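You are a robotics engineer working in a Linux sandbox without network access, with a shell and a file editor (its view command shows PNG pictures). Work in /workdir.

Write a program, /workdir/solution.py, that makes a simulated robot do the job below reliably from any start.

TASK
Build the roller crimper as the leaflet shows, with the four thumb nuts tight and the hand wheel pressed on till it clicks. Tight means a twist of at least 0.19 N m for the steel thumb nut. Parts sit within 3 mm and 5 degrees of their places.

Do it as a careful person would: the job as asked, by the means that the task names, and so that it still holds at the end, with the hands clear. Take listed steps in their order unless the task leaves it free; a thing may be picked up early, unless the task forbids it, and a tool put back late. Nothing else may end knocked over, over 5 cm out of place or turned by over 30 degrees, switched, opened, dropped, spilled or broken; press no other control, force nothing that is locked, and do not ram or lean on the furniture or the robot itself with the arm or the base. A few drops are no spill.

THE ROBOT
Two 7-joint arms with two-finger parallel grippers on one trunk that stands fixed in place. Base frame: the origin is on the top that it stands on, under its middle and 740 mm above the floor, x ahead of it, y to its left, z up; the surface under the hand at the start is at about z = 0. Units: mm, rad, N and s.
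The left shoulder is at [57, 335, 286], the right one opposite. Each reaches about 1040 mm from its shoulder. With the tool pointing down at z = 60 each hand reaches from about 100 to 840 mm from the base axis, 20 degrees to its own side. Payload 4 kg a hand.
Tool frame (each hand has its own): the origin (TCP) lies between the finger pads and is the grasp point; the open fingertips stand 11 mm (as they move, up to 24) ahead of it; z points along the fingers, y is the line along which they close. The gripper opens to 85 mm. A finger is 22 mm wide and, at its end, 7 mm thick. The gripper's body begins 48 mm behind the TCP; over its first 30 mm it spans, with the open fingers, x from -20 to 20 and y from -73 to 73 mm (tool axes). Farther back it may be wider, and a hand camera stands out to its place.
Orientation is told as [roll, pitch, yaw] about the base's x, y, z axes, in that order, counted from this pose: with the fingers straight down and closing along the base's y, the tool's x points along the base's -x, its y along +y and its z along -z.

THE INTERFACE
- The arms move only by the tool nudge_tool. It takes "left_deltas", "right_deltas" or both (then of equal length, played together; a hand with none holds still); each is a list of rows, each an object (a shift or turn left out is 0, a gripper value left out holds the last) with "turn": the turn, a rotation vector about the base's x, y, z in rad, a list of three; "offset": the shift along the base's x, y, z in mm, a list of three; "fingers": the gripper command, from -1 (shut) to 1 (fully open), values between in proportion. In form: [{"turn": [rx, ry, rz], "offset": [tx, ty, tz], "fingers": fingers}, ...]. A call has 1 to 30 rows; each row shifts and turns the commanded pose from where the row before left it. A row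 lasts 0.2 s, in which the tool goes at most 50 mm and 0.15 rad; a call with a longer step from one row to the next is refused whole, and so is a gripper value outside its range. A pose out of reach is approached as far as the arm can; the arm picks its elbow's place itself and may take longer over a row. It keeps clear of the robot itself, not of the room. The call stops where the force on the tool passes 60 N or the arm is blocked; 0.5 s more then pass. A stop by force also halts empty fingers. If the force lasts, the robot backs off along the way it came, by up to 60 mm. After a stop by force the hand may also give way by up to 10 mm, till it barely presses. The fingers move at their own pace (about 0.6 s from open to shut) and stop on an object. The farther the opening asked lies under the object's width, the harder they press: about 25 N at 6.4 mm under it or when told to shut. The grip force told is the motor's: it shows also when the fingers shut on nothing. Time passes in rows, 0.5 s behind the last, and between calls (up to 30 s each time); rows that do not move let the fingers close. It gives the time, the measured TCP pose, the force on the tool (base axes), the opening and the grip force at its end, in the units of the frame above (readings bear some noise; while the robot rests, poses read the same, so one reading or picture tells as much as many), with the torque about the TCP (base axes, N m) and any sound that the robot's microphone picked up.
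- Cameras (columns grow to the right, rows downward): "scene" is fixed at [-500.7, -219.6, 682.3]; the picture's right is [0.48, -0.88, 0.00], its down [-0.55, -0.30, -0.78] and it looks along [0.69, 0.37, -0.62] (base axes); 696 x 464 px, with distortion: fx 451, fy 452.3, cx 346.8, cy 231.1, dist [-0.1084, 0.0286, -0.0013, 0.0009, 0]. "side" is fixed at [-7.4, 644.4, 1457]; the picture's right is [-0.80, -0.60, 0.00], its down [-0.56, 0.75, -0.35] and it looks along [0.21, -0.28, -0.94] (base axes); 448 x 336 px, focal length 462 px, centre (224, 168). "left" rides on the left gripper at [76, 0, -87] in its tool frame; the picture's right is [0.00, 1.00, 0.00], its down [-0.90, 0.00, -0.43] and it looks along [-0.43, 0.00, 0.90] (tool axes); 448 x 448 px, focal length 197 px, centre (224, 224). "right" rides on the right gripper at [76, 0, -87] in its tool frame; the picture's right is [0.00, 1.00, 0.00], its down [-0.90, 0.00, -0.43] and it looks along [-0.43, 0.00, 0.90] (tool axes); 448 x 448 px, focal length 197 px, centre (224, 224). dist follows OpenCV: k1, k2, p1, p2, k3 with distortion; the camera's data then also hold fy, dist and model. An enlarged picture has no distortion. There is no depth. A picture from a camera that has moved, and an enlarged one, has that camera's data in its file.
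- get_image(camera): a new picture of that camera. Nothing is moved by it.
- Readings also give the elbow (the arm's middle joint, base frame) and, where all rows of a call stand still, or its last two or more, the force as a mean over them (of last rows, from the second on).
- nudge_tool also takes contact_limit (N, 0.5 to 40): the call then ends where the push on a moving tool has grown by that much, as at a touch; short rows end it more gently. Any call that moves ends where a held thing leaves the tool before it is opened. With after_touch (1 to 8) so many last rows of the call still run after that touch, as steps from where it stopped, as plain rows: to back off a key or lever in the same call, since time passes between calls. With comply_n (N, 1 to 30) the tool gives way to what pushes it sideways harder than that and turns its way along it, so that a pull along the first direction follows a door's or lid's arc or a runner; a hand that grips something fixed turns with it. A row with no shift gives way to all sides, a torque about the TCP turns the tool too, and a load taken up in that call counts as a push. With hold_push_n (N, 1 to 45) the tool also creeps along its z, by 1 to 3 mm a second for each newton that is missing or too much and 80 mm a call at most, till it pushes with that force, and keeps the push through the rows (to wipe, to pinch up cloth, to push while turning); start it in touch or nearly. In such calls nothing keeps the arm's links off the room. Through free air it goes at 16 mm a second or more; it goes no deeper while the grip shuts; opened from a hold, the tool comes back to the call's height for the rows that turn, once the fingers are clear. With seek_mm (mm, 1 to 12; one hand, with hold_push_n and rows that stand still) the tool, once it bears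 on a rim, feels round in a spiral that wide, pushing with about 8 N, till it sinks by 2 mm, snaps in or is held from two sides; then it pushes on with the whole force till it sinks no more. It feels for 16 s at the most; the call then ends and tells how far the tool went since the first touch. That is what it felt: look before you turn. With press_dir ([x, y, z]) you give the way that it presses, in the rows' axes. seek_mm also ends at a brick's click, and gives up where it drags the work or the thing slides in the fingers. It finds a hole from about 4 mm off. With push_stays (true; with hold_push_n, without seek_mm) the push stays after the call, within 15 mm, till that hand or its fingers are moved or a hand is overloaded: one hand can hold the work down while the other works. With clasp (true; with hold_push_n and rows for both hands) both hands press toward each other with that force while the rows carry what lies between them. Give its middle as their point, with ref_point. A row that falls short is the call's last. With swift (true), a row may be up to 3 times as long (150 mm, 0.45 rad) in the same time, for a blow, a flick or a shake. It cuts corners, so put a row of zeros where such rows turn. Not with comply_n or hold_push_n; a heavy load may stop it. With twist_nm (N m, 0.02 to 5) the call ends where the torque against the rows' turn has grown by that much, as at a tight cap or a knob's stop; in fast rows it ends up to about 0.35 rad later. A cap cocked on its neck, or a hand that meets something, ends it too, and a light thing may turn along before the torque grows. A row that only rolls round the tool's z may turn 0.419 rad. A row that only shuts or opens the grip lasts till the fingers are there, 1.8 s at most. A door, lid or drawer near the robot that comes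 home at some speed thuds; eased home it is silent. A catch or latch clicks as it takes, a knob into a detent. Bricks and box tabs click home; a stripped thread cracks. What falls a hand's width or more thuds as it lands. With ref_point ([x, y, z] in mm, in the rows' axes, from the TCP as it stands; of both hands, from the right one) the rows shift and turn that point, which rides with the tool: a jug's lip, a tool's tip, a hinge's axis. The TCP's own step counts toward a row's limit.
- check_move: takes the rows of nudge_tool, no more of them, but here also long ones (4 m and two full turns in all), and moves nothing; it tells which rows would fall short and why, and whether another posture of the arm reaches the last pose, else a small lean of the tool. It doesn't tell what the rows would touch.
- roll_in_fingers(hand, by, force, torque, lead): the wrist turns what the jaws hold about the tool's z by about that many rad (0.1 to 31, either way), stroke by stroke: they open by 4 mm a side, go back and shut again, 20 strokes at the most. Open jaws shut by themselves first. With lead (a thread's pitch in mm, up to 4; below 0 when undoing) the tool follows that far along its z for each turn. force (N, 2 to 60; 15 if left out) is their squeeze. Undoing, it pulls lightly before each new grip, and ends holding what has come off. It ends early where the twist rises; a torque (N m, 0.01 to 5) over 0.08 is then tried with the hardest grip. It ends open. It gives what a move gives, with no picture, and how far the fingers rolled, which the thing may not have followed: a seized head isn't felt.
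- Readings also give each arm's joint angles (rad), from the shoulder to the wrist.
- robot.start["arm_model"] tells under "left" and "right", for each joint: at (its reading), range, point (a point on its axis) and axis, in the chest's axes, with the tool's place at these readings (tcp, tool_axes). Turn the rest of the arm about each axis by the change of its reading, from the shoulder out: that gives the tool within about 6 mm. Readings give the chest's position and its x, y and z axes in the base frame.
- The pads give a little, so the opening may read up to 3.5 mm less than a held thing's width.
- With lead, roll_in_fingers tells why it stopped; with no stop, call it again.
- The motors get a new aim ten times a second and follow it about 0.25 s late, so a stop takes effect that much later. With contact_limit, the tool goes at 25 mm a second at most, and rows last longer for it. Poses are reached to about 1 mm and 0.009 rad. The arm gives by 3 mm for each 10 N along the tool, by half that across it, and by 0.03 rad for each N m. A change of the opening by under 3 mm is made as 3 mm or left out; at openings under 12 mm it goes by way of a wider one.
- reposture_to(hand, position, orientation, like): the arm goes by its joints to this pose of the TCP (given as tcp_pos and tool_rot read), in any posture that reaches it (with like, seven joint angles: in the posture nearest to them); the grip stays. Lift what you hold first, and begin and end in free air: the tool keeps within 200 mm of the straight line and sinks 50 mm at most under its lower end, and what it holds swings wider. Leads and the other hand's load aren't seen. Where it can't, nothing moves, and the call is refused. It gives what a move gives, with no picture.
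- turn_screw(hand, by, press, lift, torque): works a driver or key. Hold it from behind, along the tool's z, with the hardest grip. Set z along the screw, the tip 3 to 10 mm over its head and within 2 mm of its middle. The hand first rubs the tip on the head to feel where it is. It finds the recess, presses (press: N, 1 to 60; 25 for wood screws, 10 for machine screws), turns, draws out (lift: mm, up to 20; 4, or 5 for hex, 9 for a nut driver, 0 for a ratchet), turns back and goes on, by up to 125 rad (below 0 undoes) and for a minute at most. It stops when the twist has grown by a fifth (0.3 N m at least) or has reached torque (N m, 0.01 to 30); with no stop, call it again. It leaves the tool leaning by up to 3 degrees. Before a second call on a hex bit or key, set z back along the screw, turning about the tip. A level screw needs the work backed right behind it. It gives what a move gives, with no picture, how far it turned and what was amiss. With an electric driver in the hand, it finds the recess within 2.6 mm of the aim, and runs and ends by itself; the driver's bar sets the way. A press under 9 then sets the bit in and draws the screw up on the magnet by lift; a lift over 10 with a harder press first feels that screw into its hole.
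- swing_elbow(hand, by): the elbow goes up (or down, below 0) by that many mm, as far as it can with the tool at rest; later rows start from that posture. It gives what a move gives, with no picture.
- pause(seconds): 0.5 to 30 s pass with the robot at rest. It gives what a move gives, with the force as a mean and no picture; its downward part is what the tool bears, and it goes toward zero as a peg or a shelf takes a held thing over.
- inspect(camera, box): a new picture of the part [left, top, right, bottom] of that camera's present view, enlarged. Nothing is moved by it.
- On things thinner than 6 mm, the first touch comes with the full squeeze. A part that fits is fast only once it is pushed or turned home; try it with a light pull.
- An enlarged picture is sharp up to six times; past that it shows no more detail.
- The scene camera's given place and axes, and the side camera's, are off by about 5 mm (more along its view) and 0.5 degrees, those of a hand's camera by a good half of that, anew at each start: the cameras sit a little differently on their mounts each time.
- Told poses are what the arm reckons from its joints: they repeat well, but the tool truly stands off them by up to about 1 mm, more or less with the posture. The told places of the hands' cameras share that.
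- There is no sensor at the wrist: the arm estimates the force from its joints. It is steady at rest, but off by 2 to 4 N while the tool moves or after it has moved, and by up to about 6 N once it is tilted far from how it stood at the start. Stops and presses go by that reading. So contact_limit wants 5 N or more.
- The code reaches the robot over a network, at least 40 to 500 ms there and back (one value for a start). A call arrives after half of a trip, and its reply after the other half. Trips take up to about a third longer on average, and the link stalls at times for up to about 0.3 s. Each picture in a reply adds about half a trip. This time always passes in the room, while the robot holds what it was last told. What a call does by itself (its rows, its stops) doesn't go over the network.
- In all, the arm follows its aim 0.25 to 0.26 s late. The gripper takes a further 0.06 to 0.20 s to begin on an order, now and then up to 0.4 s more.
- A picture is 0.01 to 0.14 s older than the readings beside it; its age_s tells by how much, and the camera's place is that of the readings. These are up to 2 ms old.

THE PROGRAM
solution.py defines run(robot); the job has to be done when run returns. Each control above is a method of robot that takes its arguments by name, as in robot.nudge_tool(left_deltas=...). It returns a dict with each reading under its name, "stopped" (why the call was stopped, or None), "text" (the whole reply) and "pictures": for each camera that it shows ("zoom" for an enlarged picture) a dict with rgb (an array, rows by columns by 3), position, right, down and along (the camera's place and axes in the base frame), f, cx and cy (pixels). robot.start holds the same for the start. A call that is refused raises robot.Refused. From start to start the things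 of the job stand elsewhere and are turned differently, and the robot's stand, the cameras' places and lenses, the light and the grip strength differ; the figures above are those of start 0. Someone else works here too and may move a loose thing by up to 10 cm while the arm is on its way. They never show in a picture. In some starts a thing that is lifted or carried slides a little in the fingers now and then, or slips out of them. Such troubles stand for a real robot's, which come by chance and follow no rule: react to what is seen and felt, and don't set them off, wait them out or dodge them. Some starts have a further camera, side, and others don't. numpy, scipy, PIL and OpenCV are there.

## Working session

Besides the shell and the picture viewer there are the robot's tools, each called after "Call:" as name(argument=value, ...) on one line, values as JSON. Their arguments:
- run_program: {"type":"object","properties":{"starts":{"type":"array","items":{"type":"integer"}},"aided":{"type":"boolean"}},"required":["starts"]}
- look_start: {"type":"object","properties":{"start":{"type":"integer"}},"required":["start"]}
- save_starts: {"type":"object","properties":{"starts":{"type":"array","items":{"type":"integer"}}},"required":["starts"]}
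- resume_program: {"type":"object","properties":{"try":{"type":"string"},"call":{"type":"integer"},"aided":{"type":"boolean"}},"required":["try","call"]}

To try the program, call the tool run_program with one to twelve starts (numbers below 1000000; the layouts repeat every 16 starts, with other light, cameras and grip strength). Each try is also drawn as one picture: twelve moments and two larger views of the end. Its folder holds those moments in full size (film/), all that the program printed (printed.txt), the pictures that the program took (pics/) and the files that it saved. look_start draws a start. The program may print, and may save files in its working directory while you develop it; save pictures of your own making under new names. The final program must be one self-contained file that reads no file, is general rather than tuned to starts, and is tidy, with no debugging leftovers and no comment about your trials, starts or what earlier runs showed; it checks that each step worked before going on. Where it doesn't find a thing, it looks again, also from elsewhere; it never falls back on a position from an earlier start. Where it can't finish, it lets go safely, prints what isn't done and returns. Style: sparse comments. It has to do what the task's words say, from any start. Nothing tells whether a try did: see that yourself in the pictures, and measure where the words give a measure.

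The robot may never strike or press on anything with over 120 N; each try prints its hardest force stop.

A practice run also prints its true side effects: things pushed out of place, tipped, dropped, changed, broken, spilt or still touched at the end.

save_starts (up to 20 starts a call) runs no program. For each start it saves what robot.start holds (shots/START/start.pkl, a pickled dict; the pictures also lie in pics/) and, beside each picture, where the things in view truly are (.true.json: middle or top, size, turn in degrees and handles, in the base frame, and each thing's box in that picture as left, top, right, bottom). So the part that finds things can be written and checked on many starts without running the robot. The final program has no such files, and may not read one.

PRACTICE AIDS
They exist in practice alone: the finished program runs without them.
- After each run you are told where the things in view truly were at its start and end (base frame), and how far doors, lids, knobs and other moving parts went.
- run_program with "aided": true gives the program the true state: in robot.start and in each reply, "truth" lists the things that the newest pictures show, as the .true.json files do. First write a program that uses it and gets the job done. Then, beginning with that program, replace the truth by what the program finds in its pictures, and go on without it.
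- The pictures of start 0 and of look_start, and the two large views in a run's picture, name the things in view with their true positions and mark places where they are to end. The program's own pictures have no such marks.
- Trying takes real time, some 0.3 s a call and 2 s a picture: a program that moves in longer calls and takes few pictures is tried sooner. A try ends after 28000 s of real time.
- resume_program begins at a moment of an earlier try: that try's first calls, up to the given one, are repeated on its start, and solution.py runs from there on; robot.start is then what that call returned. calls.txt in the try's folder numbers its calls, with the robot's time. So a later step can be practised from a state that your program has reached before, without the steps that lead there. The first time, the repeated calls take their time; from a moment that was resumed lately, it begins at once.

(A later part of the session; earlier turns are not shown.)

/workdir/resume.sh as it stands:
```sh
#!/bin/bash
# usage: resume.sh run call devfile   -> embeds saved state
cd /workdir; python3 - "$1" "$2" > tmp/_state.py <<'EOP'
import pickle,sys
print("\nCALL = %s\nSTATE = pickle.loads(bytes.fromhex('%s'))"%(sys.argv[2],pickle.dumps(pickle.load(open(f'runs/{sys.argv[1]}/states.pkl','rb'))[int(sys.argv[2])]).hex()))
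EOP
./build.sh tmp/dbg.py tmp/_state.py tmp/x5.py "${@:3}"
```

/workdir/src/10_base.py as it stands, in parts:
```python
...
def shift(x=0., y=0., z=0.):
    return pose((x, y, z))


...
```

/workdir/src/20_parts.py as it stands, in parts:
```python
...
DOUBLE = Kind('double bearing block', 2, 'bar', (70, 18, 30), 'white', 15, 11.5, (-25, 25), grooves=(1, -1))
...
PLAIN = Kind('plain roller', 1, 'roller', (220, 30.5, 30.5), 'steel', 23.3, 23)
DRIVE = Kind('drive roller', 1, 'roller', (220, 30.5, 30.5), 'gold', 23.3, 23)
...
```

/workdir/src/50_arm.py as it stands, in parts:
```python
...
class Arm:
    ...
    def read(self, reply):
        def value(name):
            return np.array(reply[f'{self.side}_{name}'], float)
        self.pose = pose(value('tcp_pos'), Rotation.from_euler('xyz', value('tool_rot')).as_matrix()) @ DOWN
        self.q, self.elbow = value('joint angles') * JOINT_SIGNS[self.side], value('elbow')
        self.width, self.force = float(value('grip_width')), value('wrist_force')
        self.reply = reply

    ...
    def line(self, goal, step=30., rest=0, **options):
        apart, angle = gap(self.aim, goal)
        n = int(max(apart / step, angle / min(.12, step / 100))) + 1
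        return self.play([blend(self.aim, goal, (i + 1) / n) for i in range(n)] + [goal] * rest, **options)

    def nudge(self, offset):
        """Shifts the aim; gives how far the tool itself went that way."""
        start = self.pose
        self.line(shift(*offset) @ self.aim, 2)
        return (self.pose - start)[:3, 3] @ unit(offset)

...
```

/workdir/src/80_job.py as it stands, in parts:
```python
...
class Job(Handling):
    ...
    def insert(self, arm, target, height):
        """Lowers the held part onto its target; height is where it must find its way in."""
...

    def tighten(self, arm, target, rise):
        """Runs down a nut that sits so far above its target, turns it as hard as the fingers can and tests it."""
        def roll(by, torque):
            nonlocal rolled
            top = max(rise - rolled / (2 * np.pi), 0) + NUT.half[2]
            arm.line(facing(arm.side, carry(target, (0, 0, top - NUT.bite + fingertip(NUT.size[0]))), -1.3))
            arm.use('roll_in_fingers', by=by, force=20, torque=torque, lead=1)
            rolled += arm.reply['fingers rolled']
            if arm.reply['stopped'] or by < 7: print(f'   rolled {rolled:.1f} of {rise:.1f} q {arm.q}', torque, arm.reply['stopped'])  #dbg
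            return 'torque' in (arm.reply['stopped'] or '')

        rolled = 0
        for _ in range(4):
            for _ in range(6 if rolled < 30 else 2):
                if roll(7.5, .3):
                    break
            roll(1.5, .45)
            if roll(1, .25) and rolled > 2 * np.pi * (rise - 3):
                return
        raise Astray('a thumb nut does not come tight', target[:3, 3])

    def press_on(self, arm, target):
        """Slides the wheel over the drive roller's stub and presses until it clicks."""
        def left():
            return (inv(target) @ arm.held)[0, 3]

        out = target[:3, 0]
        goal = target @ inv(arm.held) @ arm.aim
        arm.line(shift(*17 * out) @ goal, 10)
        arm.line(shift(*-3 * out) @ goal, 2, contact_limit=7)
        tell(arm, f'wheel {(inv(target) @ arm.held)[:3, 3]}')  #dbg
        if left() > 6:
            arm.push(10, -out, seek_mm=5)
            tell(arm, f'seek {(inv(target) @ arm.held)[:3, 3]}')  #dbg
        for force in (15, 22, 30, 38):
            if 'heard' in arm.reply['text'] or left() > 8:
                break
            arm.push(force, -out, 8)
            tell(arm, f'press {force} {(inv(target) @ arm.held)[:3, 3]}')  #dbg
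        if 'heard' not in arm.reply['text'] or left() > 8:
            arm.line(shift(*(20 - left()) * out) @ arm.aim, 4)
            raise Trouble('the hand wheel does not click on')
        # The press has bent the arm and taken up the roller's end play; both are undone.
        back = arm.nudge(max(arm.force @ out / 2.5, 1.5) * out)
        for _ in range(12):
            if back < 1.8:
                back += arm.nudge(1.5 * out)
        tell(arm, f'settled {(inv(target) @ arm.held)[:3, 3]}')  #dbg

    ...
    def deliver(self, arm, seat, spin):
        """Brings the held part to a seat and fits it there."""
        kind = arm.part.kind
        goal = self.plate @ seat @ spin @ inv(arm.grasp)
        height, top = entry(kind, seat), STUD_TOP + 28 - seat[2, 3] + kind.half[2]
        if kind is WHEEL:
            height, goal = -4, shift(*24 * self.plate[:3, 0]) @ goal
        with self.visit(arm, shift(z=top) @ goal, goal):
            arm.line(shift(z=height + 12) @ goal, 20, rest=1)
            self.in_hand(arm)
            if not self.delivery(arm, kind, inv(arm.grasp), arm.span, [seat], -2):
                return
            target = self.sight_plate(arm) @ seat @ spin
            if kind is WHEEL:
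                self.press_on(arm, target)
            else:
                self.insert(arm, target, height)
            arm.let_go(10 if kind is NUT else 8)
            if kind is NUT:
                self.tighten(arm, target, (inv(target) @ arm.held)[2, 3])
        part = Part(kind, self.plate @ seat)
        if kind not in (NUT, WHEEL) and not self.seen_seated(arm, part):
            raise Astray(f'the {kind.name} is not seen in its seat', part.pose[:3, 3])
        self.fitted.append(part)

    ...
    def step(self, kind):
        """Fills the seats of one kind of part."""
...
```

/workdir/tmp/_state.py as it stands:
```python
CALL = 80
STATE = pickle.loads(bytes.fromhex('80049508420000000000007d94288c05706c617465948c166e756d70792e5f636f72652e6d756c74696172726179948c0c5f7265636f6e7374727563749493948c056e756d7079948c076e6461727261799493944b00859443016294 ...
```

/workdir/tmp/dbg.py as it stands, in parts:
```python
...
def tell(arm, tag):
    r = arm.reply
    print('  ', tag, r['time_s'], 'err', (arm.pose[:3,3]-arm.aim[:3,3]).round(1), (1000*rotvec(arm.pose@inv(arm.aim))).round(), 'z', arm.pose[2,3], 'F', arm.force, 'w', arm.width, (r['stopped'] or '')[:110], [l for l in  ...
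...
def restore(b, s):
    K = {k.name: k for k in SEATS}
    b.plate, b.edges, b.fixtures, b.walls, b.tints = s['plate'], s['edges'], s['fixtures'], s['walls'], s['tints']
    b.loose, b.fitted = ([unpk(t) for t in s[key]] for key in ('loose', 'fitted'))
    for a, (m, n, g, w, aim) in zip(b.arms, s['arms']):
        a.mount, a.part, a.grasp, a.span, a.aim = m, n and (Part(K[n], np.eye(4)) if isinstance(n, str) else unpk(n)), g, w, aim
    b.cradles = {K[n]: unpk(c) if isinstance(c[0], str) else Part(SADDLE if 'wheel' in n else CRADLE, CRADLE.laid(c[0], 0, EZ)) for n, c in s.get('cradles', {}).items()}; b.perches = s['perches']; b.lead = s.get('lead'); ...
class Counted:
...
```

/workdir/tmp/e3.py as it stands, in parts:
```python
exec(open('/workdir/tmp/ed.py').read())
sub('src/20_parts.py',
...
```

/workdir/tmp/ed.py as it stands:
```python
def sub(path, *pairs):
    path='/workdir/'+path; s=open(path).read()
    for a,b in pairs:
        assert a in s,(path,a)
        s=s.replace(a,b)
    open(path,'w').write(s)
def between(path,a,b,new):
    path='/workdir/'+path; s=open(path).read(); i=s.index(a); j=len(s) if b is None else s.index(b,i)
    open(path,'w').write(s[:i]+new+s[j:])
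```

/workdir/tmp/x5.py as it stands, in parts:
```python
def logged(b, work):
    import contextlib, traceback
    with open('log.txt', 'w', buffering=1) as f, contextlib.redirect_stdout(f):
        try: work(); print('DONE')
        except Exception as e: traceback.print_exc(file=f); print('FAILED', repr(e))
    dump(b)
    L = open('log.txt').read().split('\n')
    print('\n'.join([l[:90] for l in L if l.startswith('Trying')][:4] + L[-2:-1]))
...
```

```bash
cd /workdir && python3 - <<'E'
exec(open('/workdir/tmp/ed.py').read())
sub('src/80_job.py',
("""    def tighten(self""","""    def centre(self, arm, axis):
        \"\"\"Feels for both ends of a seated roller's end play and leaves it in the middle.\"\"\"
        raised, ends = shift(z=3) @ arm.pose, []
        for side in (1, -1):
            arm.line(raised, 2, rest=2)
            arm.line(shift(*7 * side * axis) @ raised, .7, contact_limit=5)
            ends.append((arm.pose - raised)[:3, 3] @ axis)
            tell(arm, f'  end {ends[-1]:.1f}')  #dbg
        middle = shift(*np.mean(ends) * axis) @ raised
        arm.line(middle, 2, rest=3)
        arm.line(shift(z=-4) @ middle, 1, contact_limit=8)
        tell(arm, f'  middle {(arm.pose - middle)[:3, 3] @ axis:.1f}')  #dbg

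    def tighten(self"""),
("""                self.insert(arm, target, height)
""","""                self.insert(arm, target, height)
            if kind.form == 'roller':
                self.centre(arm, self.plate[:3, 0])
"""),
("""        for _ in range(12):
            if back < 1.8:
                back += arm.nudge(1.5 * out)
""","""        for _ in range(16):
            if back < 1.5:
                back += arm.nudge(out)
"""))
E
cat > tmp/probe.py <<'E'


def run(robot):
    b = Job(Counted(robot, CALL)); restore(b, STATE)
    logged(b, lambda: [b.step(k) for k in (PLAIN, DOUBLE, DRIVE)])
E
./resume.sh 035_start51 80 tmp/probe.py
```

```text
2222 solution.py
```

Call:
resume_program(try="035_start51", call=80)

```text
start 51: the program ran to its end; ended at 369 s after 86 calls; force stops 0; side effects: none; picture: runs/038_start51/film.png
truly, at the start (base frame, mm): lower bearing block middle [163.0, -280.0, 13.0], turned 25.0 degrees; lower bearing block middle [113.0, -30.0, 13.0], turned -93.0 degrees; plain roller middle [266.0, 344.0, 23.0], turned -98.0 degrees; double bearing block middle [105.0, 144.0, 15.0], turned -138.0 degrees; double bearing block middle [386.0, -286.0, 15.0], turned -32.0 degrees; drive roller middle [318.0, 417.0, 23.0], turned -93.0 degrees; bearing cap middle [133.0, -181.0, 14.0], turned -69.0 degrees; bearing cap middle [544.0, -116.0, 14.0], turned -123.0 degrees; spring bush middle [291.0, -79.0, 8.0], turned 105.0 degrees; spring bush middle [245.0, -69.0, 8.0], turned -33.0 degrees; spring bush middle [460.0, -164.0, 8.0], turned 16.0 degrees; feed table middle [211.0, 633.0, 20.0], turned -177.0 degrees; depth stop middle [113.0, 496.0, 26.0], turned -2.0 degrees; steel thumb nut middle [36.0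, -177.0, 7.0], turned 112.0 degrees; steel thumb nut middle [342.0, -65.0, 7.0], turned -98.0 degrees; steel thumb nut middle [283.0, -287.0, 7.0], turned -108.0 degrees
truly, at the end (base frame, mm): lower bearing block middle [268.0, 272.0, 23.0], turned 90.0 degrees; lower bearing block middle [267.0, 28.0, 23.0], turned -90.0 degrees; plain roller middle [268.0, 150.0, 35.0], turned 180.0 degrees; double bearing block middle [269.0, 273.0, 51.0], turned 90.0 degrees; double bearing block middle [268.0, 27.0, 51.0], turned -90.0 degrees; drive roller middle [269.0, 141.0, 65.0], turned 180.0 degrees; bearing cap middle [133.0, -181.0, 14.0], turned -69.0 degrees; bearing cap middle [544.0, -116.0, 14.0], turned -123.0 degrees; spring bush middle [291.0, -79.0, 8.0], turned 105.0 degrees; spring bush middle [245.0, -69.0, 8.0], turned -33.0 degrees; spring bush middle [60.0, -260.0, 8.0], turned -76.0 degrees; spring bush middle [460.0, -164.0, 8.0], turned 16.0 degrees; feed table middle [211.0, 633.0, 20.0], turned -177.0 degrees; depth stop middle [113.0, 496.0, 26.0], turned -2.0 degrees; steel thumb nut middle [36.0, -177.0, 7.0], turned 112.0 degrees; steel thumb nut middle [342.0, -65.0, 7.0], turned -98.0 degrees
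DONE
```

```bash
cd /workdir && grep -E "end |middle|confirm|in hand|insert|seek" runs/038*/log.txt | cut -c1-170
```

```text
   in hand 1 0.97 [-1.73  0.16  1.42] [  0.   -13.46   1.87]
   insert 0.0 0.0 left [-0.42  0.31  1.15] 241.0 err [0. 0. 0.] [-0. -0.  0.] z 54.1 F [-2.2  0.1 -1.3] w 29.2 stopped in row 6 (left hand): the force on the tool changed
     end 3.3 245.3 err [0. 0. 0.] [-0.  0.  0.] z 57.1 F [-2.   0.5 -5.2] w 29.2 stopped in row 10 (left hand): the force on the tool changed by as much as was asked; the
     end -1.4 248.8 err [0. 0. 0.] [ 0.  0. -0.] z 57.0 F [-3.2 -2.6 -4. ] w 29.2 stopped in row 7 (left hand): the force on the tool changed by as much as was asked; the
     middle 0.5 252.2 err [-0.2 -0.5  1. ] [-1.  0. -0.] z 54.1 F [-2.   1.5  0.6] w 29.2  
   confirm 4 0.8 [ 0.86  1.07 -1.54] [-0.01  4.47  4.15]
   in hand 6 0.86 [-0.49 -0.21  0.11] [ 2.51 -5.82  2.18]
   insert 0.0 0.0 left [ 0.22 -0.16  0.11] 282.2 err [0. 0. 0.] [ 0. -0. -0.] z 77.9 F [-0.4  1.5  1.8] w 17.9 stopped in row 23 (right hand): the force on the tool chang
   confirm 9 0.96 [-0.07  0.6  -0.73] [ 0.15 -7.95 -3.01]
   in hand 11 0.94 [-0.85 -0.05 -2.68] [  2.18 -16.76   4.5 ]
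   insert 0.0 0.0 left [ 0.69  0.18 -0.49] 319.1 err [ 1.1 -1.1  1. ] [ 3. -5. -1.] z 81.3 F [-1.1  0.5  3.4] w 17.9  
   confirm 14 0.9 [ 0.72  0.77 -0.69] [-0.07 -8.1  -1.1 ]
   in hand 17 0.65 [-3.25  0.05 -0.07] [-0.    3.41  1.31]
   insert 0.0 0.0 left [ 0.53  0.58 -0.57] 355.4 err [0. 0. 0.] [0. 0. 0.] z 80.3 F [-2.2 -1.  -3.4] w 29.2 stopped in row 6 (left hand): the force on the tool changed by
     end 0.3 358.6 err [0. 0. 0.] [ 0. -0.  0.] z 83.6 F [-0.3 -0.4 -5.3] w 29.2 stopped in row 5 (left hand): the force on the tool changed by as much as was asked; the 
     end -5.0 362.6 err [ 0.5 -2.   0.3] [-7. -1.  0.] z 83.6 F [-1.7 -4.3 -4.8] w 29.2  
     middle -0.5 366.2 err [0.1 0.5 1.3] [-0. -1. -2.] z 80.6 F [-2.3 -0.6  0.2] w 29.2  
   confirm 20 0.62 [ 0.23  1.01 -0.94] [-0.01 -6.44 -3.74]
```

```bash
cd /workdir && python3 - <<'E'
import glob,re,numpy as np,collections
np.set_printoptions(suppress=True,precision=2,linewidth=170)
D=collections.defaultdict(list)
for f in glob.glob('runs/03[56]_*/log.txt'):
    k=''
    for l in open(f):
        if l.startswith('##'): k=l[3:8]
        t=l.split()
        if not t: continue
        v=[np.array(x.split(),float) for x in re.findall(r'\[([-\d. e]+)\]',l)]
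        if t[0]=='plate': D['plate',k].append([float(t[2]),*v[0],*v[1]])
        if t[0]=='confirm': D['confirm',k].append([float(t[2]),*v[0]])
        if t[0]=='in': D['inhand',k].append([float(t[3]),*v[0]])
        if t[0]=='fitted': D['fitted',k].append([float(t[2]),*v[-1]])
for key in sorted(D):
    a=np.array(D[key]); print(*key,len(a),'share',np.sort(a[:,0])[:4],np.median(a[:,0]).round(2),'max|d|',np.abs(a[:,1:]).max(0))
E
```

```text
confirm beari 34 share [0.73 0.82 0.83 0.85] 0.92 max|d| [2.35 1.31 2.03]
confirm depth 17 share [0.85 0.91 0.91 0.92] 0.95 max|d| [3.08 2.56 2.18]
confirm doubl 34 share [0.9  0.91 0.91 0.92] 0.97 max|d| [1.84 1.68 1.48]
confirm drive 17 share [0.61 0.63 0.65 0.66] 0.74 max|d| [4.06 2.83 2.36]
confirm feed  17 share [0.96 0.97 0.97 0.97] 1.0 max|d| [3.79 2.04 1.44]
confirm lower 35 share [0.68 0.7  0.71 0.72] 0.81 max|d| [2.04 2.12 2.32]
confirm plain 17 share [0.64 0.68 0.71 0.72] 0.83 max|d| [2.39 1.54 1.89]
confirm sprin 68 share [0.61 0.68 0.68 0.69] 0.77 max|d| [2.28 3.82 1.18]
fitted beari 43 share [0.73 0.82 0.85 0.88] 0.98 max|d| [6.76 5.14 0.  ]
fitted depth 19 share [0.91 0.94 0.98 1.  ] 1.0 max|d| [6.46 2.83 0.  ]
fitted doubl 38 share [0.83 0.93 0.95 0.95] 0.99 max|d| [6.12 6.04 0.  ]
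fitted drive 28 share [0.53 0.53 0.54 0.55] 0.65 max|d| [9.77 4.6  0.  ]
fitted feed  17 share [0.78 0.79 0.97 1.  ] 1.0 max|d| [7.86 3.33 0.  ]
fitted hand  42 share [0.49 0.49 0.5  0.51] 0.64 max|d| [6.63 7.69 0.  ]
fitted lower 47 share [0.72 0.75 0.8  0.82] 0.93 max|d| [7.34 4.2  0.  ]
fitted plain 18 share [0.49 0.51 0.56 0.56] 0.67 max|d| [21.14  3.98  0.  ]
fitted sprin 74 share [0.77 0.77 0.77 0.78] 0.83 max|d| [13.76  8.14  0.01]
fitted thumb 77 share [0.13 0.64 0.64 0.66] 0.73 max|d| [6.51 9.72 0.  ]
inhand beari 34 share [0.63 0.73 0.74 0.76] 0.82 max|d| [2.24 1.33 4.16]
inhand depth 17 share [0.96 0.96 0.97 0.99] 0.99 max|d| [1.78 1.1  0.53]
inhand doubl 34 share [0.85 0.86 0.88 0.88] 0.96 max|d| [1.42 1.15 3.88]
inhand drive 17 share [0.66 0.66 0.68 0.7 ] 0.78 max|d| [4.01 0.89 1.1 ]
inhand feed  17 share [0.73 0.94 0.96 0.98] 0.98 max|d| [1.66 1.38 1.64]
inhand hand  17 share [0.67 0.67 0.68 0.69] 0.73 max|d| [1.05 1.18 1.77]
inhand lower 35 share [0.66 0.69 0.69 0.69] 0.78 max|d| [1.79 1.19 1.18]
inhand plain 17 share [0.7  0.75 0.76 0.77] 0.83 max|d| [4.49 1.28 1.59]
inhand sprin 68 share [0.51 0.53 0.54 0.55] 0.66 max|d| [1.93 1.98 1.07]
inhand thumb 68 share [0.46 0.48 0.5  0.51] 0.65 max|d| [1.88 1.75 2.7 ]
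plate beari 34 share [0.98 0.99 0.99 0.99] 1.0 max|d| [0.97 2.27 9.56]
plate depth 17 share [0.8  0.98 0.99 1.  ] 1.0 max|d| [1.92 1.8  9.34]
plate doubl 34 share [0.99 1.   1.   1.  ] 1.0 max|d| [1.75 1.5  8.3 ]
plate drive 17 share [1. 1. 1. 1.] 1.0 max|d| [1.37 2.33 8.89]
plate feed  17 share [0.97 0.98 1.   1.  ] 1.0 max|d| [ 0.77  2.35 10.49]
plate hand  17 share [0.   0.   0.24 0.24] 0.48 max|d| [0.17 1.25 5.95]
plate lower 35 share [0.98 0.99 0.99 0.99] 0.99 max|d| [1.54 2.23 8.6 ]
plate plain 17 share [0.98 0.98 0.98 0.98] 1.0 max|d| [1.14 1.62 8.8 ]
plate sprin 68 share [0.64 0.84 0.88 0.88] 0.99 max|d| [2.16 3.72 9.32]
plate thumb 68 share [0.6  0.84 0.86 0.86] 0.99 max|d| [ 1.91  3.37 10.93]
```

```bash
cd /workdir && ls && wc -l src/*.py && grep -n "def press_on" -A75 src/80_job.py
```

```text
build.sh
final.sh
pics
resume.sh
runs
shots
solution.py
src
start0
tmp
   263 src/10_base.py
   198 src/20_parts.py
   320 src/30_vision.py
   257 src/40_find.py
   170 src/50_arm.py
   166 src/60_bench.py
   240 src/65_survey.py
   285 src/70_handle.py
   259 src/80_job.py
  2158 total
101:    def press_on(self, arm, target):
102-        """Slides the wheel over the drive roller's stub and presses until it clicks."""
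103-        def left():
104-            return (inv(target) @ arm.held)[0, 3]
105-
106-        out = target[:3, 0]
107-        goal = target @ inv(arm.held) @ arm.aim
108-        arm.line(shift(*17 * out) @ goal, 10)
109-        arm.line(shift(*-3 * out) @ goal, 2, contact_limit=7)
110-        tell(arm, f'wheel {(inv(target) @ arm.held)[:3, 3]}')  #dbg
111-        if left() > 6:
112-            arm.push(10, -out, seek_mm=5)
113-            tell(arm, f'seek {(inv(target) @ arm.held)[:3, 3]}')  #dbg
114-        for force in (15, 22, 30, 38):
115-            if 'heard' in arm.reply['text'] or left() > 8:
116-                break
117-            arm.push(force, -out, 8)
118-            tell(arm, f'press {force} {(inv(target) @ arm.held)[:3, 3]}')  #dbg
119-        if 'heard' not in arm.reply['text'] or left() > 8:
120-            arm.line(shift(*(20 - left()) * out) @ arm.aim, 4)
121-            raise Trouble('the hand wheel does not click on')
122-        # The press has bent the arm and taken up the roller's end play; both are undone.
123-        back = arm.nudge(max(arm.force @ out / 2.5, 1.5) * out)
124-        for _ in range(16):
125-            if back < 1.5:
126-                back += arm.nudge(out)
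127-        tell(arm, f'settled {(inv(target) @ arm.held)[:3, 3]}')  #dbg
128-
129-    def seen_seated(self, arm, part):
130-        kind = part.kind
131-        view = self.look(arm, part.solids(), 12)
132-        view.hide(self.built())
133-        T = sweep([view], kind, [part.pose], grid(*[np.arange(-4, 5)] * 2, [0]), 1)[0]
134-        T, share, _ = fit([view], kind.outline, T, [2, 2, 1, .01, .01, 1e-4 if kind.form == 'ring' else .02], 1.5)
135-        d = inv(part.pose) @ T  #dbg
136-        trace(self, 'confirm', view, kind, T, share, d[:3, 3], 1000 * rotvec(d))  #dbg
137-        return share > .45 and gap(T, part.pose)[0] < 6
138-
139-    def claim(self, kind):
140-        """Takes care of a part that is found lying in a vacant seat; False if there is none."""
141-        for part, seat in itertools.product(self.loose, self.vacant(kind)):
142-            target = self.plate @ seat
143-            off = inv(target) @ part.pose
144-            rise = np.clip(off[2, 3], 0, entry(kind, seat)) if kind is NUT else 0
145-            if part.kind is kind and kind is not WHEEL and norm(off[:3, 3] - rise * EZ) < 3.5 and off[2, 2] > .98 and \
146-                    (kind.form == 'ring' or abs(off[0, 0]) > .99):
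147-                print('claim', off[:3, 3])  #dbg
148-                self.loose.remove(part)
149-                if kind is NUT:
150-                    top = target[:3, 3] + 70 * EZ
151-                    arm = min(self.arms, key=lambda arm: strain(arm.side, facing(arm.side, top)))
152-                    with self.visit(arm, facing(arm.side, top, -1.3), facing(arm.side, target[:3, 3]), 35):
153-                        self.tighten(arm, self.sight_plate(arm) @ seat, rise)
154-                self.fitted.append(Part(kind, target))
155-                return True
156-        return False
157-
158-    def deliver(self, arm, seat, spin):
159-        """Brings the held part to a seat and fits it there."""
160-        kind = arm.part.kind
161-        goal = self.plate @ seat @ spin @ inv(arm.grasp)
162-        height, top = entry(kind, seat), STUD_TOP + 28 - seat[2, 3] + kind.half[2]
163-        if kind is WHEEL:
164-            height, goal = -4, shift(*24 * self.plate[:3, 0]) @ goal
165-        with self.visit(arm, shift(z=top) @ goal, goal):
166-            arm.line(shift(z=height + 12) @ goal, 20, rest=1)
167-            self.in_hand(arm)
168-            if not self.delivery(arm, kind, inv(arm.grasp), arm.span, [seat], -2):
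169-                return
170-            target = self.sight_plate(arm) @ seat @ spin
171-            if kind is WHEEL:
172-                self.press_on(arm, target)
173-            else:
174-                self.insert(arm, target, height)
175-            if kind.form == 'roller':
176-                self.centre(arm, self.plate[:3, 0])
```

```bash
cd /workdir && cat src/80_job.py
```

```text
# ---------------------------------------------------------------- the job

def entry(kind, seat):
    """How far above its seat a part is when it meets the studs, pins or grooves."""
    if kind.form == 'roller':
        return kind.half[1]
    return (PIN_TOP if kind in (TABLE, STOP) else STUD_TOP) - seat[2, 3] + kind.half[2]


class Job(Handling):

    def __init__(self, robot):
        super().__init__(robot)
        self.lead = None

    def sight_plate(self, arm):
        """The plate's pose as this hand's camera sees it from where it is."""
        view = self.look(arm, moved(self.plate, [SLAB]), 5)
        view.hide([solid for part in self.fitted + self.loose for solid in part.solids()])
        T, share, _ = fit([view], plate_outline, self.plate, [2, 2, .01, 1e-5, 1e-5, .01], 2.5)
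        d = inv(self.plate) @ T  #dbg
        trace(self, 'plate', view, None, T, share, d[:2, 3], 1000 * rotvec(d)[2:])  #dbg
        return T if share > .5 else self.plate

    def insert(self, arm, target, height):
        """Lowers the held part onto its target; height is where it must find its way in."""
        def left():
            return (inv(target) @ arm.held)[2, 3]

        def lower(limit):
            arm.line(shift(z=depth - 3 - left()) @ arm.aim, 3, contact_limit=limit)
            tell(arm, f'  on {(inv(target) @ arm.held)[:3, 3]}')  #dbg

        def caught():
            off = (arm.held - target)[:3, 3] * [1, 1, 0]
            if kind.form == 'roller' or norm(off) < 2.5:
                return True
            play = arm.nudge(7 * unit(off))
            tell(arm, f'  wiggle {off} {play}')  #dbg
            arm.nudge(-7 * unit(off))
            return play < 3

        kind = arm.part.kind
        depth = height - 3.5 if kind is NUT else 2
        around = [(2 * np.cos(a), 2 * np.sin(a)) for a in np.arange(4) * np.pi / 2]
        for x, y in [(0, 0), *([(x, 0) for x in (2, -2, 4, -4)] if kind.form == 'roller' else around)]:
            goal = target @ shift(x, y) @ inv(arm.held) @ arm.aim
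            arm.line(shift(z=height + 4) @ goal, 10)
            arm.line(shift(z=height - 8 if kind is NUT else -1.5) @ goal, 2 if kind is NUT else 4, contact_limit=8)
            tell(arm, f'insert {x:.1f} {y:.1f} left {(inv(target) @ arm.held)[:3, 3]}')  #dbg
            for _ in range(3):
                if left() > depth:
                    lower(12)
                before = left()
                if depth < before < height + 3:
                    arm.push(8, -EZ, seek_mm=2)
                    tell(arm, f'  seek {(inv(target) @ arm.held)[:3, 3]}')  #dbg
                if left() < depth + .5 and caught():
                    return
                if not depth + .5 < left() < before - 1.5:
                    break
            arm.line(shift(z=height + 4 - left()) @ arm.aim, 10)
        raise Trouble(f'the {kind.name} does not go on')

    def centre(self, arm, axis):
        """Feels for both ends of a seated roller's end play and leaves it in the middle."""
        raised, ends = shift(z=3) @ arm.pose, []
        for side in (1, -1):
            arm.line(raised, 2, rest=2)
            arm.line(shift(*7 * side * axis) @ raised, .7, contact_limit=5)
            ends.append((arm.pose - raised)[:3, 3] @ axis)
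            tell(arm, f'  end {ends[-1]:.1f}')  #dbg
        middle = shift(*np.mean(ends) * axis) @ raised
        arm.line(middle, 2, rest=3)
        arm.line(shift(z=-4) @ middle, 1, contact_limit=8)
        tell(arm, f'  middle {(arm.pose - middle)[:3, 3] @ axis:.1f}')  #dbg

    def tighten(self, arm, target, rise):
        """Runs down a nut that sits so far above its target, turns it as hard as the fingers can and tests it."""
        def roll(by, torque):
            nonlocal rolled
            top = max(rise - rolled / (2 * np.pi), 0) + NUT.half[2]
            arm.line(facing(arm.side, carry(target, (0, 0, top - NUT.bite + fingertip(NUT.size[0]))), -1.3))
            arm.use('roll_in_fingers', by=by, force=20, torque=torque, lead=1)
            rolled += arm.reply['fingers rolled']
            if arm.reply['stopped'] or by < 7: print(f'   rolled {rolled:.1f} of {rise:.1f} q {arm.q}', torque, arm.reply['stopped'])  #dbg
            return 'torque' in (arm.reply['stopped'] or '')

        rolled = 0
        for _ in range(4):
            for _ in range(6 if rolled < 30 else 2):
                if roll(7.5, .3):
                    break
            roll(1.5, .45)
            if roll(1, .25) and rolled > 2 * np.pi * (rise - 3):
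                return
        raise Astray('a thumb nut does not come tight', target[:3, 3])

    def press_on(self, arm, target):
        """Slides the wheel over the drive roller's stub and presses until it clicks."""
        def left():
            return (inv(target) @ arm.held)[0, 3]

        out = target[:3, 0]
        goal = target @ inv(arm.held) @ arm.aim
        arm.line(shift(*17 * out) @ goal, 10)
        arm.line(shift(*-3 * out) @ goal, 2, contact_limit=7)
        tell(arm, f'wheel {(inv(target) @ arm.held)[:3, 3]}')  #dbg
        if left() > 6:
            arm.push(10, -out, seek_mm=5)
            tell(arm, f'seek {(inv(target) @ arm.held)[:3, 3]}')  #dbg
        for force in (15, 22, 30, 38):
            if 'heard' in arm.reply['text'] or left() > 8:
                break
            arm.push(force, -out, 8)
            tell(arm, f'press {force} {(inv(target) @ arm.held)[:3, 3]}')  #dbg
        if 'heard' not in arm.reply['text'] or left() > 8:
            arm.line(shift(*(20 - left()) * out) @ arm.aim, 4)
            raise Trouble('the hand wheel does not click on')
        # The press has bent the arm and taken up the roller's end play; both are undone.
        back = arm.nudge(max(arm.force @ out / 2.5, 1.5) * out)
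        for _ in range(16):
            if back < 1.5:
                back += arm.nudge(out)
        tell(arm, f'settled {(inv(target) @ arm.held)[:3, 3]}')  #dbg

    def seen_seated(self, arm, part):
        kind = part.kind
        view = self.look(arm, part.solids(), 12)
        view.hide(self.built())
        T = sweep([view], kind, [part.pose], grid(*[np.arange(-4, 5)] * 2, [0]), 1)[0]
        T, share, _ = fit([view], kind.outline, T, [2, 2, 1, .01, .01, 1e-4 if kind.form == 'ring' else .02], 1.5)
        d = inv(part.pose) @ T  #dbg
        trace(self, 'confirm', view, kind, T, share, d[:3, 3], 1000 * rotvec(d))  #dbg
        return share > .45 and gap(T, part.pose)[0] < 6

    def claim(self, kind):
        """Takes care of a part that is found lying in a vacant seat; False if there is none."""
        for part, seat in itertools.product(self.loose, self.vacant(kind)):
            target = self.plate @ seat
            off = inv(target) @ part.pose
            rise = np.clip(off[2, 3], 0, entry(kind, seat)) if kind is NUT else 0
            if part.kind is kind and kind is not WHEEL and norm(off[:3, 3] - rise * EZ) < 3.5 and off[2, 2] > .98 and \
                    (kind.form == 'ring' or abs(off[0, 0]) > .99):
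                print('claim', off[:3, 3])  #dbg
                self.loose.remove(part)
                if kind is NUT:
                    top = target[:3, 3] + 70 * EZ
                    arm = min(self.arms, key=lambda arm: strain(arm.side, facing(arm.side, top)))
                    with self.visit(arm, facing(arm.side, top, -1.3), facing(arm.side, target[:3, 3]), 35):
                        self.tighten(arm, self.sight_plate(arm) @ seat, rise)
                self.fitted.append(Part(kind, target))
                return True
        return False

    def deliver(self, arm, seat, spin):
        """Brings the held part to a seat and fits it there."""
        kind = arm.part.kind
        goal = self.plate @ seat @ spin @ inv(arm.grasp)
        height, top = entry(kind, seat), STUD_TOP + 28 - seat[2, 3] + kind.half[2]
        if kind is WHEEL:
            height, goal = -4, shift(*24 * self.plate[:3, 0]) @ goal
        with self.visit(arm, shift(z=top) @ goal, goal):
            arm.line(shift(z=height + 12) @ goal, 20, rest=1)
            self.in_hand(arm)
            if not self.delivery(arm, kind, inv(arm.grasp), arm.span, [seat], -2):
                return
            target = self.sight_plate(arm) @ seat @ spin
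            if kind is WHEEL:
                self.press_on(arm, target)
            else:
                self.insert(arm, target, height)
            if kind.form == 'roller':
                self.centre(arm, self.plate[:3, 0])
            arm.let_go(10 if kind is NUT else 8)
            if kind is NUT:
                self.tighten(arm, target, (inv(target) @ arm.held)[2, 3])
        part = Part(kind, self.plate @ seat)
        if kind not in (NUT, WHEEL) and not self.seen_seated(arm, part):
            raise Astray(f'the {kind.name} is not seen in its seat', part.pose[:3, 3])
        self.fitted.append(part)

    def advance(self, kind):
        """Fits one part, or at least brings it a step nearer to that."""
        arm = next((arm for arm in self.arms if arm.part), None)
        if not arm:
            if self.lead is not None or not any(part.kind is kind for part in self.loose):
                self.hunt(kind, self.plate[:3, 3] if self.lead is None else self.lead)
                self.lead = None
            if self.claim(kind):
                return
            arm = self.fetch(kind)
        promising = arm.part.upright and self.setbacks < 2
        way = promising and self.delivery(arm, kind, inv(arm.grasp), arm.span, self.vacant(kind))
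        if way:
            self.deliver(arm, *way[1:])
        else:
            self.pass_on(arm)

    def step(self, kind):
        """Fills the seats of one kind of part."""
        losses = 0
        for _ in range(14 + 3 * kind.count):
            if not self.vacant(kind):
                return
            try:
                mark(self, kind.name)  #dbg
                self.advance(kind)
            except (Trouble, self.robot.Refused) as trouble:
                print(f'Trying again: {trouble}.')
                self.lead = None if isinstance(trouble, Lost) else getattr(trouble, 'place', self.lead)
                self.setbacks += 1
                losses += isinstance(trouble, Lost)
                if losses > 3:
                    break
        if self.vacant(kind):
            raise Trouble(f'the {kind.name} could not be fitted')

    def prepare(self):
        for view in self.get_bearings():
            self.note(view)
        for arm in self.arms:
            self.calibrate(arm)
        self.take_stock()

    def finish(self):
        """Sets down what is still held, and takes the hands well away from the work."""
        for arm in self.arms:
            if arm.part:
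                with self.despite_trouble():
                    self.pass_on(arm)
            if arm.part:
                with self.despite_trouble():
                    self.release_below(arm)
            if self.plate is not None:
                with self.despite_trouble():
                    self.park(arm, self.built())

    @contextmanager
    def despite_trouble(self):
        try:
            yield
        except (Trouble, self.robot.Refused) as trouble:
            print(f'While finishing: {trouble}.')


def run(robot):
    job = Job(robot)
    try:
        job.prepare()
        for kind in SEATS:
            job.step(kind)
        print('The roller crimper is built.')
    except (Trouble, robot.Refused) as trouble:
        undone = [kind.name for kind in SEATS if job.plate is None or job.vacant(kind)]
        print(f'Stopped: {trouble}. Not fitted: {", ".join(undone)}.')
    job.finish()
```

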